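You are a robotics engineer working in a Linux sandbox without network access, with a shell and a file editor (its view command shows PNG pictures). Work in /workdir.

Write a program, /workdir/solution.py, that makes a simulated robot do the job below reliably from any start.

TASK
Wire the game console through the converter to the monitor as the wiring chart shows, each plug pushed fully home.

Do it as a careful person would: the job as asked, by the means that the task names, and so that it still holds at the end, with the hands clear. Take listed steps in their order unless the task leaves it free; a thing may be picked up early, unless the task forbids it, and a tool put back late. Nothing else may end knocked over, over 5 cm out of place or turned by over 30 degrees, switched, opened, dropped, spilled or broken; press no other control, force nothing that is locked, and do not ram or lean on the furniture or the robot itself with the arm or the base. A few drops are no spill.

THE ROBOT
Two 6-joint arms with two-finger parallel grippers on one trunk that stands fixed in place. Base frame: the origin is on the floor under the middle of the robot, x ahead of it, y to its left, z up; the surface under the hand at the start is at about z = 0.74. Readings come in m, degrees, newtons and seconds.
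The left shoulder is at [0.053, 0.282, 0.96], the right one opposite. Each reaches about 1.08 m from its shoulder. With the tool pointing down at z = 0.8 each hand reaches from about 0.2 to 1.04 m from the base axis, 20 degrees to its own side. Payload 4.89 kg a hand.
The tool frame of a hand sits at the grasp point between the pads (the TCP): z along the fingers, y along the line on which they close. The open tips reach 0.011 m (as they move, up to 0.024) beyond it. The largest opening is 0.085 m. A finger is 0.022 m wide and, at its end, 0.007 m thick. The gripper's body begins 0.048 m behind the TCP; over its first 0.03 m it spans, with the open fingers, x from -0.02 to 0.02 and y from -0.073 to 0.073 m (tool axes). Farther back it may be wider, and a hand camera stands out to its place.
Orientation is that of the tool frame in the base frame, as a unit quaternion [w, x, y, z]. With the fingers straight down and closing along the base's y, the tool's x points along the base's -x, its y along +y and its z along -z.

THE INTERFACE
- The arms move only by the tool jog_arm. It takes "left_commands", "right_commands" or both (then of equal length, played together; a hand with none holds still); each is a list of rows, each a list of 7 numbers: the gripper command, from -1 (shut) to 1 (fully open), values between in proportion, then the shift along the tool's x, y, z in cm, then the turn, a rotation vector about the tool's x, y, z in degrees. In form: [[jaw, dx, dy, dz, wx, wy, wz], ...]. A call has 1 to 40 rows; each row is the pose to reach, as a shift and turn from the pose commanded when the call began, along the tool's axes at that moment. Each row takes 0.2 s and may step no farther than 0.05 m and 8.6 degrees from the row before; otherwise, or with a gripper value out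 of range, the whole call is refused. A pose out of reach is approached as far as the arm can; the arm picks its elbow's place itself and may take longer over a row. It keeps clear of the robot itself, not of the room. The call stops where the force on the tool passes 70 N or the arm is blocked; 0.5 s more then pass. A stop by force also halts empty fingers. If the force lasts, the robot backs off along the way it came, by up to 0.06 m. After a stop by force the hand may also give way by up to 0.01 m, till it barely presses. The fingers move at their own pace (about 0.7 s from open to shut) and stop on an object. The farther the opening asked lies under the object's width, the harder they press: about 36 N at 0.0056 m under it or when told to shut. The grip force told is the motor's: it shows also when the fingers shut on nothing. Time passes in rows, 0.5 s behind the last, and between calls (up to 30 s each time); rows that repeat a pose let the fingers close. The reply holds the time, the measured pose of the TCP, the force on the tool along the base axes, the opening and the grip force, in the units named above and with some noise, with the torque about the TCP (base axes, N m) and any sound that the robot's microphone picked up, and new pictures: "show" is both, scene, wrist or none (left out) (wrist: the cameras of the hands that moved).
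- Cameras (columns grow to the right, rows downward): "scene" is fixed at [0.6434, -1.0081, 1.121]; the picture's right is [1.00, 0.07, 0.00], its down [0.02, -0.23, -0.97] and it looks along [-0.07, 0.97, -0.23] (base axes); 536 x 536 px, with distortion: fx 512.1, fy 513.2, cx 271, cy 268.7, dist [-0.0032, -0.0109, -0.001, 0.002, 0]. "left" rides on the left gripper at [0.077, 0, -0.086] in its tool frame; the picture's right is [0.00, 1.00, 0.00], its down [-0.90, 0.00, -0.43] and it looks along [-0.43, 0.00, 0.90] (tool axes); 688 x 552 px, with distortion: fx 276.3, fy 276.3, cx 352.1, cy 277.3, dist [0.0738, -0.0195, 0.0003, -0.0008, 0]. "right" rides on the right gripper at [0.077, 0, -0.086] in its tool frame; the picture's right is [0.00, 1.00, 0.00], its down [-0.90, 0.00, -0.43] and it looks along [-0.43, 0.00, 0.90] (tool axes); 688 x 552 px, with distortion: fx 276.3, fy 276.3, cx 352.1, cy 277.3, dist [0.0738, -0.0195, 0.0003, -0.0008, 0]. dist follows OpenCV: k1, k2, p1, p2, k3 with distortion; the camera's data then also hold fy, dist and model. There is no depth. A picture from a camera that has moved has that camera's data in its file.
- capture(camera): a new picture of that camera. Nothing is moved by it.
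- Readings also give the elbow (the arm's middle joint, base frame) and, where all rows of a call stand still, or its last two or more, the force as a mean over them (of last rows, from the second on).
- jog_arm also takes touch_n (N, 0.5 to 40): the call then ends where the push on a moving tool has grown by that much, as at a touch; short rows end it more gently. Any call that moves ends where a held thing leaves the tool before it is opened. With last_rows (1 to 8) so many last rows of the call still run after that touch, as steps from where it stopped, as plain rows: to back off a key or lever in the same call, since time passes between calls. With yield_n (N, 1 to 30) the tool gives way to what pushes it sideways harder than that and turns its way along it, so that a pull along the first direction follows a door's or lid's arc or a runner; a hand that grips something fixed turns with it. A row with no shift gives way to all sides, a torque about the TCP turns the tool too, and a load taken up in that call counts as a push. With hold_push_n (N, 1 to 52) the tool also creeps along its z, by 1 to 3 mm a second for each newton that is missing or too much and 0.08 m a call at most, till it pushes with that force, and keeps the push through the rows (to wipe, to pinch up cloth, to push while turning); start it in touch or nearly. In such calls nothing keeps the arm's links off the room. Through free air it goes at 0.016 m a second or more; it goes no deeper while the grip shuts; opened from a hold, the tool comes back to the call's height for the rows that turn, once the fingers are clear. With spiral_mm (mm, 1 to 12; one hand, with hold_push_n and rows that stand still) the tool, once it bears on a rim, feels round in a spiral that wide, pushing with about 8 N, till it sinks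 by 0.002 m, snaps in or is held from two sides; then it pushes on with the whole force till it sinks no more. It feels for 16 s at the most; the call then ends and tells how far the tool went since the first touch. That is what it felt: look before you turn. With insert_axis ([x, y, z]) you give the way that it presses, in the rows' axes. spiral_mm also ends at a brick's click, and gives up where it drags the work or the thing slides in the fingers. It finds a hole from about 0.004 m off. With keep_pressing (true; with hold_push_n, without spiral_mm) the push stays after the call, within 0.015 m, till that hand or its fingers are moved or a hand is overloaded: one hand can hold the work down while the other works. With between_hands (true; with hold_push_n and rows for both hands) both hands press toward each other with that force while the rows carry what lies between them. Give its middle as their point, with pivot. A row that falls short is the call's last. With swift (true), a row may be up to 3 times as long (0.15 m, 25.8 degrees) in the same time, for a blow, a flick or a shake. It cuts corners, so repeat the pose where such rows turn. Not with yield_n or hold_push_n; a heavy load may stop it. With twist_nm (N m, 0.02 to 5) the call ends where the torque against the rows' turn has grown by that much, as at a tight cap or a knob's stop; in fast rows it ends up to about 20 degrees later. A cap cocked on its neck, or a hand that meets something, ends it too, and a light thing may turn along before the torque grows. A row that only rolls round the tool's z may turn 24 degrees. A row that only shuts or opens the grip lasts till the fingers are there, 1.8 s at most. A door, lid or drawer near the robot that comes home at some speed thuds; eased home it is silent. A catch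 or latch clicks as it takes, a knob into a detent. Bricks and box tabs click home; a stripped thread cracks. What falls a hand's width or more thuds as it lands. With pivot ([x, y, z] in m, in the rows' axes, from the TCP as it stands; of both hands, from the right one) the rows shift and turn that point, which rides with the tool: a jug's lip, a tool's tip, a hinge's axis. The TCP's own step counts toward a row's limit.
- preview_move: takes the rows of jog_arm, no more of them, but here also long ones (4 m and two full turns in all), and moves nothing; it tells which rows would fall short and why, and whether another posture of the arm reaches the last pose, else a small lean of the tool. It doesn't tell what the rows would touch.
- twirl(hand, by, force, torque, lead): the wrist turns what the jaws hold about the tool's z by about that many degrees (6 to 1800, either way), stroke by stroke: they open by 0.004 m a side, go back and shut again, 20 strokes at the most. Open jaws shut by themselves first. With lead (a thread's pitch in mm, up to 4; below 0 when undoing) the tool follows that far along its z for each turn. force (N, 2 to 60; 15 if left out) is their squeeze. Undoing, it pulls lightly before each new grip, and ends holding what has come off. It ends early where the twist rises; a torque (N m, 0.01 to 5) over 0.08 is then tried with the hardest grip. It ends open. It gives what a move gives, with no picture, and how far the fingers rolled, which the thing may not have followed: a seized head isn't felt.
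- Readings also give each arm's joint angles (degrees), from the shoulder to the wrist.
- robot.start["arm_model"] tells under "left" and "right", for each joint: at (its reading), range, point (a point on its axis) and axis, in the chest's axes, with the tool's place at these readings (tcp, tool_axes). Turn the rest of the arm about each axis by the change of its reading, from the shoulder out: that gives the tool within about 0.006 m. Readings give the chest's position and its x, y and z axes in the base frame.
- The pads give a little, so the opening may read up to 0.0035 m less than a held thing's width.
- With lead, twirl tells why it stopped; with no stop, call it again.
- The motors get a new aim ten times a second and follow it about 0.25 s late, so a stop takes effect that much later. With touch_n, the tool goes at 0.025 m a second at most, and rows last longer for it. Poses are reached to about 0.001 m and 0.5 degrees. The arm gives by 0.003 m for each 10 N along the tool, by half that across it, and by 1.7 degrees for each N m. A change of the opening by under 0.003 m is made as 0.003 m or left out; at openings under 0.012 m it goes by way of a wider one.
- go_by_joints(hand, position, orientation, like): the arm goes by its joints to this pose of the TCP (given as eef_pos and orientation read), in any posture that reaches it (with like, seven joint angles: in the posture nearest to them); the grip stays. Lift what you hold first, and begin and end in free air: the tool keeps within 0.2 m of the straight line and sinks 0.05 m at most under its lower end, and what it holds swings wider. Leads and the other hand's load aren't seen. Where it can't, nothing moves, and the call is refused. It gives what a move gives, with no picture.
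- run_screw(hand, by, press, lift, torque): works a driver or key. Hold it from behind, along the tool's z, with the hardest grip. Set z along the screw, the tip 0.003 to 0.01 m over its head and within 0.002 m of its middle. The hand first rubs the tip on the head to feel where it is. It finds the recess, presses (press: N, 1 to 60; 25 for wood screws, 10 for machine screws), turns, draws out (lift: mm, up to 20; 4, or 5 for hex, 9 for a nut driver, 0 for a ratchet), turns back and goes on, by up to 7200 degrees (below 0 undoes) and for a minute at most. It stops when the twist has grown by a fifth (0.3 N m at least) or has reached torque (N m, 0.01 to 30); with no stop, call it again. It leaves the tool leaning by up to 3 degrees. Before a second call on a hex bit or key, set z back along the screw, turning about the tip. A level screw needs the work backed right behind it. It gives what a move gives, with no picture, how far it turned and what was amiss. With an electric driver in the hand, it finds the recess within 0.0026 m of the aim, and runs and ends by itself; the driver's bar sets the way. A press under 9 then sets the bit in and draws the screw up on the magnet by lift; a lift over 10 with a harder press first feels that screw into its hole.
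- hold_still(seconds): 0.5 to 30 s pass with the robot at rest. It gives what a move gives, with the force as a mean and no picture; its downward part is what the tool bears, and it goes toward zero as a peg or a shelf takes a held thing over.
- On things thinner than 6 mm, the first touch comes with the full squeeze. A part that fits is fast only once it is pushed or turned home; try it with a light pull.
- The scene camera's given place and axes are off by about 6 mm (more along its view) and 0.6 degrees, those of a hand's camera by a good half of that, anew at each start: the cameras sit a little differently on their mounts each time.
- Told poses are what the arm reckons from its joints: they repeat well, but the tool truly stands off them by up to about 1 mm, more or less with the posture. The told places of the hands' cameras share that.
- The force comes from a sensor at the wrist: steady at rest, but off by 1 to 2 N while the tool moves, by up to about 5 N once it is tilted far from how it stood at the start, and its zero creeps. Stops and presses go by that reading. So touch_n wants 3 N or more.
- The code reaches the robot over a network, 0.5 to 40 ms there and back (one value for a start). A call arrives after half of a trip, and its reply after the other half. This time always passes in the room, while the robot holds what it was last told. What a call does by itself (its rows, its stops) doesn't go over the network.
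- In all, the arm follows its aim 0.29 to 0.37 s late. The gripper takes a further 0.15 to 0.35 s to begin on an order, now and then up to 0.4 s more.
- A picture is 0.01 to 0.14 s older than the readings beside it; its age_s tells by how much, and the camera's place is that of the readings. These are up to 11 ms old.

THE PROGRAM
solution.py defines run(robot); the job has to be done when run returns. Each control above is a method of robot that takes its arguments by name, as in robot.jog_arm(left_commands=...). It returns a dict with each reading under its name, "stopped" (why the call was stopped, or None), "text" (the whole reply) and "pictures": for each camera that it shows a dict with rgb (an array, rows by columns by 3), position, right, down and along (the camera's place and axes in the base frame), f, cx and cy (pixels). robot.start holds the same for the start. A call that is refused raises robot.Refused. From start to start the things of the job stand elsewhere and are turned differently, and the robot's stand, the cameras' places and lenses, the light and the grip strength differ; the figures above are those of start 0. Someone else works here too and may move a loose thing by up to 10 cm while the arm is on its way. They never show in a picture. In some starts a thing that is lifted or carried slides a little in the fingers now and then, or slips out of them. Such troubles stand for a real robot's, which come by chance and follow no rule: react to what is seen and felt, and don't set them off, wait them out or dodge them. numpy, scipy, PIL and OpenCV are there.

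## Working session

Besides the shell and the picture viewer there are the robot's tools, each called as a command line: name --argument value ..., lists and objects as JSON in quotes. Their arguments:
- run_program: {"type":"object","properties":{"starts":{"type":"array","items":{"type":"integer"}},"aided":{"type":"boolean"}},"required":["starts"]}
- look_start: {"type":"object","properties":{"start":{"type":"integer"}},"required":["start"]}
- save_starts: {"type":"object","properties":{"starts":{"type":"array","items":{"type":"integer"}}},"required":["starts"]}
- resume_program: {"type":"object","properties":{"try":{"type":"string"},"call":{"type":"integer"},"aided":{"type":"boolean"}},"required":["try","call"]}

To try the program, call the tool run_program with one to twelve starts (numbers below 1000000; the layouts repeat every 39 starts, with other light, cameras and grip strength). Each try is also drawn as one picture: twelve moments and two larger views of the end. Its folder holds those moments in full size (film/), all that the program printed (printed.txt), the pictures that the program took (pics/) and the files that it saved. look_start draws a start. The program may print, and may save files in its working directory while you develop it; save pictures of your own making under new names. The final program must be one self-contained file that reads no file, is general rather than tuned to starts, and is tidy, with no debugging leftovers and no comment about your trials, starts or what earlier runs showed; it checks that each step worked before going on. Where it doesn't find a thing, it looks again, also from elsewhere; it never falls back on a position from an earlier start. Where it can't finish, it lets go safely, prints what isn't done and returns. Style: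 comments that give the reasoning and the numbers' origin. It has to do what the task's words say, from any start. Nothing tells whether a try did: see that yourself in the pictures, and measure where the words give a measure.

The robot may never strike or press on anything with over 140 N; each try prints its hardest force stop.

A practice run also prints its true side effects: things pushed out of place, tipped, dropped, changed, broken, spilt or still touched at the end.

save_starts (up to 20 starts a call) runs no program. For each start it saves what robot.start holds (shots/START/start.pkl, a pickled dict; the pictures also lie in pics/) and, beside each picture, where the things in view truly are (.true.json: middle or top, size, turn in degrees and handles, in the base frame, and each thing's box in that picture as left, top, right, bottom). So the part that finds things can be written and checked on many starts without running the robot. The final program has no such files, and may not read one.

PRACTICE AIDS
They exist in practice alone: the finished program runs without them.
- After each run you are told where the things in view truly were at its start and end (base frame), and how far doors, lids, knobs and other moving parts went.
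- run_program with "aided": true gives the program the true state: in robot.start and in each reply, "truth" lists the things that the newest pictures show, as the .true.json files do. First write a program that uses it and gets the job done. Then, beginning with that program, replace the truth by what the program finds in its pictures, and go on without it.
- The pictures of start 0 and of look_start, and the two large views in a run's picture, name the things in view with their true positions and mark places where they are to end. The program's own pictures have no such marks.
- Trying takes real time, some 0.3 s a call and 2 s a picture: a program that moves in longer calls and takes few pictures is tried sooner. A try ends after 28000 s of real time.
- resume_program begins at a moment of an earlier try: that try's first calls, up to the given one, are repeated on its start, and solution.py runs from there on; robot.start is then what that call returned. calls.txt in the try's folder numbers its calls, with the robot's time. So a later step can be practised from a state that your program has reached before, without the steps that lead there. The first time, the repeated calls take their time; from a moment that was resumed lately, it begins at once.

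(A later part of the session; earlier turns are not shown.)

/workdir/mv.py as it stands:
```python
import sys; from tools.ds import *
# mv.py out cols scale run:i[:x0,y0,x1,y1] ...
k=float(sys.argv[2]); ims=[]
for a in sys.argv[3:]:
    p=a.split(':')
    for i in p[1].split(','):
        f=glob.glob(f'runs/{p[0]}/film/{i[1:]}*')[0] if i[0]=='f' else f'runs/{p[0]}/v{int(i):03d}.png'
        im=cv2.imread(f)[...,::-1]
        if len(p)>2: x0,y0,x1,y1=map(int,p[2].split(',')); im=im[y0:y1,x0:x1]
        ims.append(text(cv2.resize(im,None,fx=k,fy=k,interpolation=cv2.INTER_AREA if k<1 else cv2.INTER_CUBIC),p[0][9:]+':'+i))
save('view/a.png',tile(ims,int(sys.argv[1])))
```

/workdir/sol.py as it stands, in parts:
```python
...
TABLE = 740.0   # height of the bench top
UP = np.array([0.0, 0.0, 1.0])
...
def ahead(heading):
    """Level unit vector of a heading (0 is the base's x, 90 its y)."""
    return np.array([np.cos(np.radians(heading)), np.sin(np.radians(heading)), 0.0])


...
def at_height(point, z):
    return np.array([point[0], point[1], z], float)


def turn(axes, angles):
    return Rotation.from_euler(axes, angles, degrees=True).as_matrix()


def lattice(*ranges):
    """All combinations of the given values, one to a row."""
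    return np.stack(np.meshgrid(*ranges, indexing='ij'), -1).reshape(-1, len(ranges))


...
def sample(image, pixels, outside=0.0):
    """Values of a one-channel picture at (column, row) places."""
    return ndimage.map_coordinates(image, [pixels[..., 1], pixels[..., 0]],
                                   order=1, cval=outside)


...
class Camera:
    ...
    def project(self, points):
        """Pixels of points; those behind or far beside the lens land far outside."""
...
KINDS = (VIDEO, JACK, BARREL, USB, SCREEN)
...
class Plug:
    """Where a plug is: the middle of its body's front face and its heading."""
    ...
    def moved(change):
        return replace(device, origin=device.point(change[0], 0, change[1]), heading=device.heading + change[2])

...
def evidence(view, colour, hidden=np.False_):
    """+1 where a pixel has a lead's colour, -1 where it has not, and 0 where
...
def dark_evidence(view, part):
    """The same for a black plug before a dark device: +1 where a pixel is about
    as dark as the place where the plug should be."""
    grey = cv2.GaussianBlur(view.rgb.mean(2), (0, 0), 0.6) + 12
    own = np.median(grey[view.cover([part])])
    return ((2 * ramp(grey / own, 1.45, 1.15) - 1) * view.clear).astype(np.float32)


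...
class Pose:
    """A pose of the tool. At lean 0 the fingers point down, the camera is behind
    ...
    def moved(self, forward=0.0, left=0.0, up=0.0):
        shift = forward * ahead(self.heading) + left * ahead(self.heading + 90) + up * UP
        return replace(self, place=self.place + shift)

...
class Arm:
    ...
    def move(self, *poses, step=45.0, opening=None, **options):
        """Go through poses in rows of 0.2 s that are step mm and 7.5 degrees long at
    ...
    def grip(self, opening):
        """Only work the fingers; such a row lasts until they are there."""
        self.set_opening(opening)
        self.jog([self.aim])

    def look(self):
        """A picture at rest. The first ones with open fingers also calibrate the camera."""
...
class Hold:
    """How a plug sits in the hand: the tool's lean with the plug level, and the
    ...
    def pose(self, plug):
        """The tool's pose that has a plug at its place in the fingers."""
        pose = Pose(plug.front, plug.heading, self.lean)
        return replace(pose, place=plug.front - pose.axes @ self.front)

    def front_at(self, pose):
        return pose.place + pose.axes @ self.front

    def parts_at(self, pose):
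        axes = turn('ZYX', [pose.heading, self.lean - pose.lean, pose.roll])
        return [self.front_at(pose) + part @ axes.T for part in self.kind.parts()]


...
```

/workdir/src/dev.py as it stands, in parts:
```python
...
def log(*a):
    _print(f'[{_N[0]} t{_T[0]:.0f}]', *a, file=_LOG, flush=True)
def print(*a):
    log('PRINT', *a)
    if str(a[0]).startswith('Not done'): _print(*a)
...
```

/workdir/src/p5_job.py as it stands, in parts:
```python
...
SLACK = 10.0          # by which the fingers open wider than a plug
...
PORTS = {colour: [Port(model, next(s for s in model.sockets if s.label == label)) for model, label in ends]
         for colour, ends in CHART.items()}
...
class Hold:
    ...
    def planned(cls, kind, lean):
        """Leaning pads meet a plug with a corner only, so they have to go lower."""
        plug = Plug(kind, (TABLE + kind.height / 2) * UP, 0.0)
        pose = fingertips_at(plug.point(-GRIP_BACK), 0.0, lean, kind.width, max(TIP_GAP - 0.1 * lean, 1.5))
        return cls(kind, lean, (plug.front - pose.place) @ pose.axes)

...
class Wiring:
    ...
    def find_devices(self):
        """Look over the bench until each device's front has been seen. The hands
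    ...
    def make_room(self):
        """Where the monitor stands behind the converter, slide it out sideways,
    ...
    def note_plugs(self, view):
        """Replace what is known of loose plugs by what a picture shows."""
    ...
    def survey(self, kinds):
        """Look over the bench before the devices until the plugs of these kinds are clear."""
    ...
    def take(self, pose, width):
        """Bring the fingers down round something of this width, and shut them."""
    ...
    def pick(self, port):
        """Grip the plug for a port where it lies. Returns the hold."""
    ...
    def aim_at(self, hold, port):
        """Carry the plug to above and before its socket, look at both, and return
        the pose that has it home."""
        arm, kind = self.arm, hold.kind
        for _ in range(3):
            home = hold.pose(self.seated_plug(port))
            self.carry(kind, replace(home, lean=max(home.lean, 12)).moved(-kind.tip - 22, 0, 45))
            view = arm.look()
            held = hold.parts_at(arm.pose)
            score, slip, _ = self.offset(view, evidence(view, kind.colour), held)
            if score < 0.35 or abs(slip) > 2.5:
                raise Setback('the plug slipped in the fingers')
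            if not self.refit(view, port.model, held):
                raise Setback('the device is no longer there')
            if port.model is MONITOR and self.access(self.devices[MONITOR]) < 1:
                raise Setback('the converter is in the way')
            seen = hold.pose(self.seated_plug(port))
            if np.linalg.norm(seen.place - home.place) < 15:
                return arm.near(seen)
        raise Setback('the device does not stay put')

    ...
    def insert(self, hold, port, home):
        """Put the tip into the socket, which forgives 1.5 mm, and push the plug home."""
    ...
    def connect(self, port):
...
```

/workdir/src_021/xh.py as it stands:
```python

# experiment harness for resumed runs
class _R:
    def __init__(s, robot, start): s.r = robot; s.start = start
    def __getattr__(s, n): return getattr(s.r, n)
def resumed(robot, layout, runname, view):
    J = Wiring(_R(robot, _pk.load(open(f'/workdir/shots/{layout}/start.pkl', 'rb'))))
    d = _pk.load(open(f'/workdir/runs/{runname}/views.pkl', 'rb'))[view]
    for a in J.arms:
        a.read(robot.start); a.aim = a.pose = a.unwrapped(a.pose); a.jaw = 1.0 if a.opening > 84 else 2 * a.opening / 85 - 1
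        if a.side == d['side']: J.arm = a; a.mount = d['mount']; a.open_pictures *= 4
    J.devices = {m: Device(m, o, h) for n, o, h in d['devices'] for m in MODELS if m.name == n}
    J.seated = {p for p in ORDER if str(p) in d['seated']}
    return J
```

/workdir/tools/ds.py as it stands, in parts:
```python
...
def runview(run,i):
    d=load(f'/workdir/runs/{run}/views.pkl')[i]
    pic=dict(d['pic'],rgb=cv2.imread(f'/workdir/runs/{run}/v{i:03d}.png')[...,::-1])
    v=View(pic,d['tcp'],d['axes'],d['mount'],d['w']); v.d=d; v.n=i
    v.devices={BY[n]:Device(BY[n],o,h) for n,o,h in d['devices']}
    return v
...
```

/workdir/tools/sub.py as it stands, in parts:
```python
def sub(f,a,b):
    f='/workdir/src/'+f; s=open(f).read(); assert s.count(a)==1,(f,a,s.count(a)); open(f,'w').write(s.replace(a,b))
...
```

```bash
cd /workdir; cat > tools/t32.py <<'E'
from ds import *
import re,ast,collections
D=collections.defaultdict(list); odd=[]
def slip(view,hold,pose):
    kind=hold.kind
    signs=dark_evidence(view,hold.parts_at(pose)[0]) if kind.colour=='black' else evidence(view,kind.colour)
    along=np.arange(-14,14,0.25)
    line=lattice(along,np.linspace(-.2,.2,5)*kind.width,[kind.height/2])
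    axes = turn('ZYX', [pose.heading, hold.lean - pose.lean, pose.roll])
    prof=sample(signs,view.project(hold.front_at(pose)+line@axes.T)).reshape(len(along),-1).mean(1)
    return along[np.cumsum(prof).argmax()]
for f in sorted(sum((glob.glob(f'runs/{a}/log.txt') for a in sys.argv[1:]),[])):
    run=f.split('/')[1]; hold=None
    for l in open(f):
        m=re.search(r'pick .*H\((\w+ ?\w*) l(\d+) (\[.*?\])',l)
        if m: hold=Hold(next(k for k in KINDS if k.name==m.group(1)),int(m.group(2)),np.array(ast.literal_eval(m.group(3))))
        m=re.search(r'VIEW (\d+) aim_at',l)
        if m:
            v=runview(run,int(m.group(1))); x=slip(v,hold,Pose(*v.d['pose'])); D[hold.kind.name].append(x)
            if abs(x)>2: odd.append(f"{run[9:]}:{m.group(1)} {hold.kind.name} {x}")
for k,v in D.items(): print(k,len(v),np.percentile(v,[5,25,50,75,95]).round(1))
print(' | '.join(odd))
E
python tools/t32.py '021*' '024*'
```

```text
sound 29 [-0.8 -0.8 -0.2  0.2  0.9]
video 38 [-1.5 -1.  -0.8 -0.2  0. ]
screen 43 [-6.2 -3.6 -2.5 -1.4 -0.1]
flat power 17 [-1.6 -0.2 -0.2  0.   2.5]
round power 16 [-0.8 -0.8 -0.5 -0.4  0.5]
11:3 sound 5.75 | 11:16 screen -6.25 | 11:22 screen -4.25 | 12:22 screen -3.5 | 12:39 screen -4.5 | 12:41 screen -5.5 | 12:45 screen -6.25 | 12:47 screen -11.5 | 14:31 screen -8.75 | 14:37 flat power 5.5 | 14:46 screen -3.5 | 20:23 screen -2.25 | 22:20 screen -2.25 | 30:32 screen -2.5 | 30:34 screen -4.25 | 30:36 screen -2.75 | 34:25 screen -3.0 | 35:13 screen -2.75 | 35:15 screen -2.75 | 36:19 screen -3.0 | 7:21 screen -3.5 | 39:18 screen -6.25 | 39:22 screen -4.5 | 39:25 screen -3.75 | 66:20 screen 4.75 | 66:30 screen -2.25 | 69:14 video -2.75 | 73:29 screen -2.5 | 76:12 screen -3.0
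```

```bash
cd /workdir; python - <<'E'
import sys; sys.path.insert(0,'tools')
from sub import *
sub('p5_job.py',"""            if score < 0.35 or abs(slip) > 2.5:
""","""            if score < 0.35 or abs(slip) > (5 if kind.colour == 'black' else 3):   # black on grey is vague
""")
E
cat > src/x8.py <<'E'
def _t(arm, name):
    arm.look(); T = [t for t in arm.reply.get('truth') or [] if 'plug' in t['name'] and name in t['name']]
    t = min(T, key=lambda t: np.linalg.norm(1000 * np.array(t['centre'][:2]) - arm.pose.place[:2])); log('truth', {k: v for k, v in t.items() if k not in ('box', 'name', 'corners')}); return t
def _roll(J, kind, name, angle):
    arm = J.arm; p = arm.aim; centre = at_height(p.place, TABLE + (kind.height if arm.opening > kind.height + 3 else kind.width) / 2)
    local = (centre - p.place) @ p.axes
    q = replace(p, roll=angle); q = replace(q, place=centre + 22 * UP - q.axes @ local)
    arm.move(p.moved(up=22), q); arm.move(q.moved(up=-22), step=2, touch_n=5); _t(arm, name)
    w = arm.opening; arm.move(arm.aim.moved(up=2)); arm.grip(w + 8); _t(arm, name)
    arm.move(replace(arm.aim, place=arm.aim.place - 40 * arm.aim.axes[:, 2]), step=10); arm.move(p.moved(30, 0, 65), opening=kind.width + SLACK)
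    return _t(arm, name)
def _run(robot):
    J = Wiring(robot); J.spared = J.seated
    J.find_devices(); J.make_room(); J.survey(KINDS)
    for port, name in ((PORTS['red'][1], 'power'), (PORTS['black'][0], 'screen')):
        kind = port.socket.kind
        hold = J.pick(port); arm = J.arm; h = arm.aim.heading; sg = 1
        arm.move(arm.aim.moved(up=15)); arm.move(arm.aim.moved(40, 0, 0)); arm.move(arm.aim.moved(up=-15), step=3, touch_n=8)
        for k in range(3):
            t = _roll(J, kind, name, 60 if k == 0 else 50)
            c = 1000 * np.array(t['centre']); hd = h + (t['yaw'] + 90 - h + 90) % 180 - 90
            plug = Plug(kind, at_height(c + 14.5 * ahead(hd), TABLE + kind.height / 2), hd, 1.0)
            if k and t['foot_top_z'][1] < 0.754: break
            J.take(Hold.planned(kind, 0).pose(plug), kind.width)
        J.note_plugs(arm.look()); J.approach = lambda port: (plug, Hold.planned(kind, 0), False)
        try: J.connect(port)
        except Setback as e: log('SET', e)
        _t(arm, name); del J.approach
E
./build.sh src/dev.py src/xh.py src/x8.py
```

```text
(no output)
```

run_program --starts '[12]' --aided true

```text
start 12: the program ran to its end; ended at 149 s after 85 calls; force stops 1, the hardest at 70 N; side effects: none; picture: runs/027_start12/film.png
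truly, at the start (base frame, m): video lead middle [0.413, 0.009, 0.743]; video lead plug middle [0.538, -0.054, 0.747], turned -104.0 degrees; video lead plug middle [0.553, 0.008, 0.747], turned -104.0 degrees; sound lead middle [0.409, -0.168, 0.73]; sound lead plug middle [0.585, -0.304, 0.746], turned -110.0 degrees; sound lead plug middle [0.607, -0.266, 0.746], turned -113.0 degrees; power lead middle [0.681, -0.196, 0.742]; power lead plug middle [0.561, -0.157, 0.746], turned 62.0 degrees; power lead plug middle [0.582, -0.118, 0.745], turned 62.0 degrees; screen lead middle [0.783, -0.171, 0.742]; screen lead plug middle [0.655, -0.109, 0.745], turned 55.0 degrees; screen lead plug middle [0.681, -0.073, 0.745], turned 55.0 degrees; game console middle [0.625, 0.197, 0.774], turned -43.0 degrees; light switch rocker middle [0.837, 0.271, 1.193], turned to 7.0 degrees (shut -7.0, open 7.0); door lever middle [0.573, 0.589, 1.021], turned to -0.0 degrees (shut 0.0, open 40.0)
truly, at the end (base frame, m): video lead middle [0.413, 0.01, 0.743]; video lead plug middle [0.539, -0.048, 0.747], turned -101.0 degrees; video lead plug middle [0.553, 0.008, 0.747], turned -104.0 degrees; sound lead middle [0.409, -0.168, 0.73]; sound lead plug middle [0.585, -0.304, 0.746], turned -110.0 degrees; sound lead plug middle [0.607, -0.266, 0.746], turned -113.0 degrees; power lead middle [0.666, -0.182, 0.742]; power lead plug middle [0.557, -0.156, 0.746], turned 55.0 degrees; power lead plug middle [0.543, -0.132, 0.745], turned 76.0 degrees; screen lead middle [0.732, -0.2, 0.747]; screen lead plug middle [0.725, -0.095, 0.773], turned -45.0 degrees; screen lead plug middle [0.678, -0.071, 0.745], turned 44.0 degrees; rig monitor middle [0.912, -0.154, 0.852], turned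 -45.0 degrees; door lever middle [0.573, 0.589, 1.021], turned to -0.0 degrees (shut 0.0, open 40.0); door middle [0.369, 0.793, 0.999], turned to 0.0 degrees (shut 0.0, open 100.0); game console middle [0.625, 0.197, 0.774], turned -43.0 degrees
truly, parts that move: light switch rocker turns from -7 (shut) to 7 (open) degrees: 7 at the start, 7 to 7 on the way, 7 at the end; door lever turns from 0 (shut) to 40 (open) degrees: -0 at the start, -0 to -0 on the way, -0 at the end; door turns from 0 (shut) to 100 (open) degrees: 0 at the start, 0 to 0 on the way, 0 at the end
t 149.4 seated 1
```

```bash
cd /workdir; ./lg 027_start12 8 99 170 | grep -E "truth|SET|pick|snap|passed|l 0 |offset|SHORT" | sed "s/'size': \[[^]]*\],//"; grep -B3 passed runs/027_start12/log.txt | cut -c1-150
```

```text
[11] pick -> H(flat power l0 [-15,0,22.8])
[17] truth {'centre': [0.547,-0.099,0.76],'yaw': 62,'tilt': 90,'foot_top_z': [0.75,0.77]}
[20] truth {'centre': [0.544,-0.119,0.745],'yaw': 71,'tilt': 90,'foot_top_z': [0.74,0.75]}
[23] truth {'centre': [0.544,-0.119,0.745],'yaw': 71,'tilt': 90,'foot_top_z': [0.74,0.75]}
[29] truth {'centre': [0.545,-0.119,0.756],'yaw': 71,'tilt': 90,'foot_top_z': [0.746,0.765]}
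[32] truth {'centre': [0.543,-0.132,0.745],'yaw': 76,'tilt': 90,'foot_top_z': [0.74,0.75]}
[35] truth {'centre': [0.543,-0.132,0.745],'yaw': 76,'tilt': 90,'foot_top_z': [0.74,0.75]}
[39] SET the fingers did not get down round the lead
[40] truth {'centre': [0.543,-0.132,0.745],'yaw': 76,'tilt': 90,'foot_top_z': [0.74,0.75]}
[46] pick -> H(screen l0 [-15,0,22.0])
[50] r 10 P[630,-77,800.4] h146.1 l-0.9 F [-1,-2,0.2] w 21.2 the force on the tool passed its limit at 70 N (the readings are from 
[52] truth {'centre': [0.622,-0.09,0.784],'yaw': 55,'tilt': 89,'foot_top_z': [0.773,0.796]}
[55] truth {'centre': [0.627,-0.096,0.745],'yaw': 52,'tilt': 90,'foot_top_z': [0.74,0.751]}
[58] truth {'centre': [0.627,-0.096,0.745],'yaw': 52,'tilt': 90,'foot_top_z': [0.74,0.751]}
[62] r 9 P[634,-87,802.4] h142.0 l-1.2 F [5,41,44.6] w 20.8 SHORT
[64] truth {'centre': [0.627,-0.099,0.787],'yaw': 51,'tilt': 89,'foot_top_z': [0.775,0.799]}
[67] truth {'centre': [0.624,-0.104,0.745],'yaw': 53,'tilt': 90,'foot_top_z': [0.74,0.751]}
[70] truth {'centre': [0.624,-0.104,0.745],'yaw': 53,'tilt': 90,'foot_top_z': [0.74,0.751]}
[75] pick -> H(screen l0 [-15,-0,21.5])
[78] offset -> (0.58 -0.49 -0.06)
[81] r 9 T25 P[725,-94,795.0] h45.0 l-0.2 F [-21,1,1.0] w 20.8 {'heard': 'snap'} 
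[85] truth {'centre': [0.725,-0.095,0.773],'yaw': -45,'tilt': 93,'foot_top_z': [0.766,0.78]}
[47 t85]   jog r 2  P[655.8, -108.7, 781.6] h146.0 l0.3 F [0.4, -0.1, -0.2] w 21.2   
[48 t86]   jog r 2  P[623.3, -87.0, 782.3] h146.0 l0.3 F [-0.6, -0.2, 0.2] w 21.2   
[49 t88]   jog r 6 {'touch_n': 8.0} P[623.1, -86.9, 767.5] h146.0 l0.1 F [-0.4, -0.3, 1.7] w 21.2   
[50 t91]   jog r 10  P[630.2, -77.9, 800.4] h146.1 l-0.9 F [-1.4, -2.3, 0.2] w 21.2 the force on the tool passed its limit at 70 N (the readings are f
```

```bash
cd /workdir; ./lg 024_start73 37 60 150 | grep -E "plan_f|T7|PRINT|clutter| r 1 "; ./lg 024_start69 11 45 150 | grep -E "plan_f|clutter| r 1 "; python mv.py 8 0.7 024_start73:10,11,12,13,15,16,17,18:200,60,490,340 024_start69:3,4,5,6,7:200,60,490,340 024_start76:8,13,14:200,60,490,340
```

```text
[39] clutter <video [481,-217.1] h-66 s0.92> 2
[39] plan_fetch -> (right P[460,-169,766.0] h-66.0 l15.0 6.50 [-18,-8,0.0])
[41] r 5 T7 P[460,-169,773.7] h-66.0 l15.4 F [-0,0,0.9] w 16.9 TOUCH
[42] PRINT console VIDEO OUT: the fingers did not get down round the lead
[44] clutter <video [490,-218.5] h-55 s0.86> 0
[44] plan_fetch -> (right P[462,-178,764.0] h-55.0 l0.0 6.50 [-18,-6,0.0])
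[46] r 5 T7 P[462,-178,764.3] h-55.0 l-0.2 F [-0,-0,3.0] w 16.9 
[47] r 1 P[462,-178,764.3] h-55.0 l-0.1 F [-0,0,0.1] w 7.2 
[48] r 4 T7 P[443,-185,774.0] h-55.0 l-0.1 F [-0,0,0.1] w 7.2 
[50] r 1 P[443,-184,764.1] h-55.0 l-0.1 F [0,0,0.8] w 16.9 
[53] clutter <video [475,-227.0] h-60 s0.92> 2
[53] plan_fetch -> (right P[450,-184,764.0] h-60.0 l0.0 6.50 [-10,-17,0.0])
[55] r 5 T7 P[450,-184,764.4] h-59.9 l0.0 F [-0,0,2.6] w 16.9 
[56] r 1 P[450,-184,764.7] h-59.9 l0.0 F [-0,0,1.1] w 7.2 
[57] r 4 T7 P[440,-201,773.9] h-60.0 l0.0 F [-0,0,0.2] w 7.2 
[59] r 1 P[441,-201,764.2] h-60.0 l0.0 F [-0,0,2.4] w 16.9 
[13] clutter <sound [266,-539.9] h-73 s0.83> 0
[13] plan_fetch -> (right P[263,-531,767.1] h-73.0 l-30.0 11.30 [51,-47,0.0])
[16] r 1 P[263,-531,767.4] h-73.0 l-30.0 F [0,1,1.0] w 12.0 
[19] r 1 P[314,-578,767.3] h-73.0 l-30.0 F [-0,1,0.8] w 22.4 
[24] clutter <sound [301,-569.2] h-31 s0.86> 0
[24] plan_fetch -> (right P[291,-563,768.3] h149.0 l15.0 11.30 [8,-34,0.0])
[28] r 1 P[291,-563,768.0] h-210.9 l15.0 F [-0,-0,0.1] w 11.6 
[31] r 1 P[300,-597,768.5] h-210.9 l15.0 F [-0,-0,0.6] w 21.2 
[35] clutter <sound [302,-599.8] h-28 s0.88> 0
[35] plan_fetch -> (right P[292,-594,768.3] h152.0 l15.0 11.30 [-4,-19,0.0])
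[39] r 1 P[292,-593,768.5] h-208.1 l14.9 F [-0,-0,0.0] w 11.6 
[42] r 1 P[287,-614,768.2] h-208.1 l14.9 F [-0,-0,0.0] w 21.2 
```

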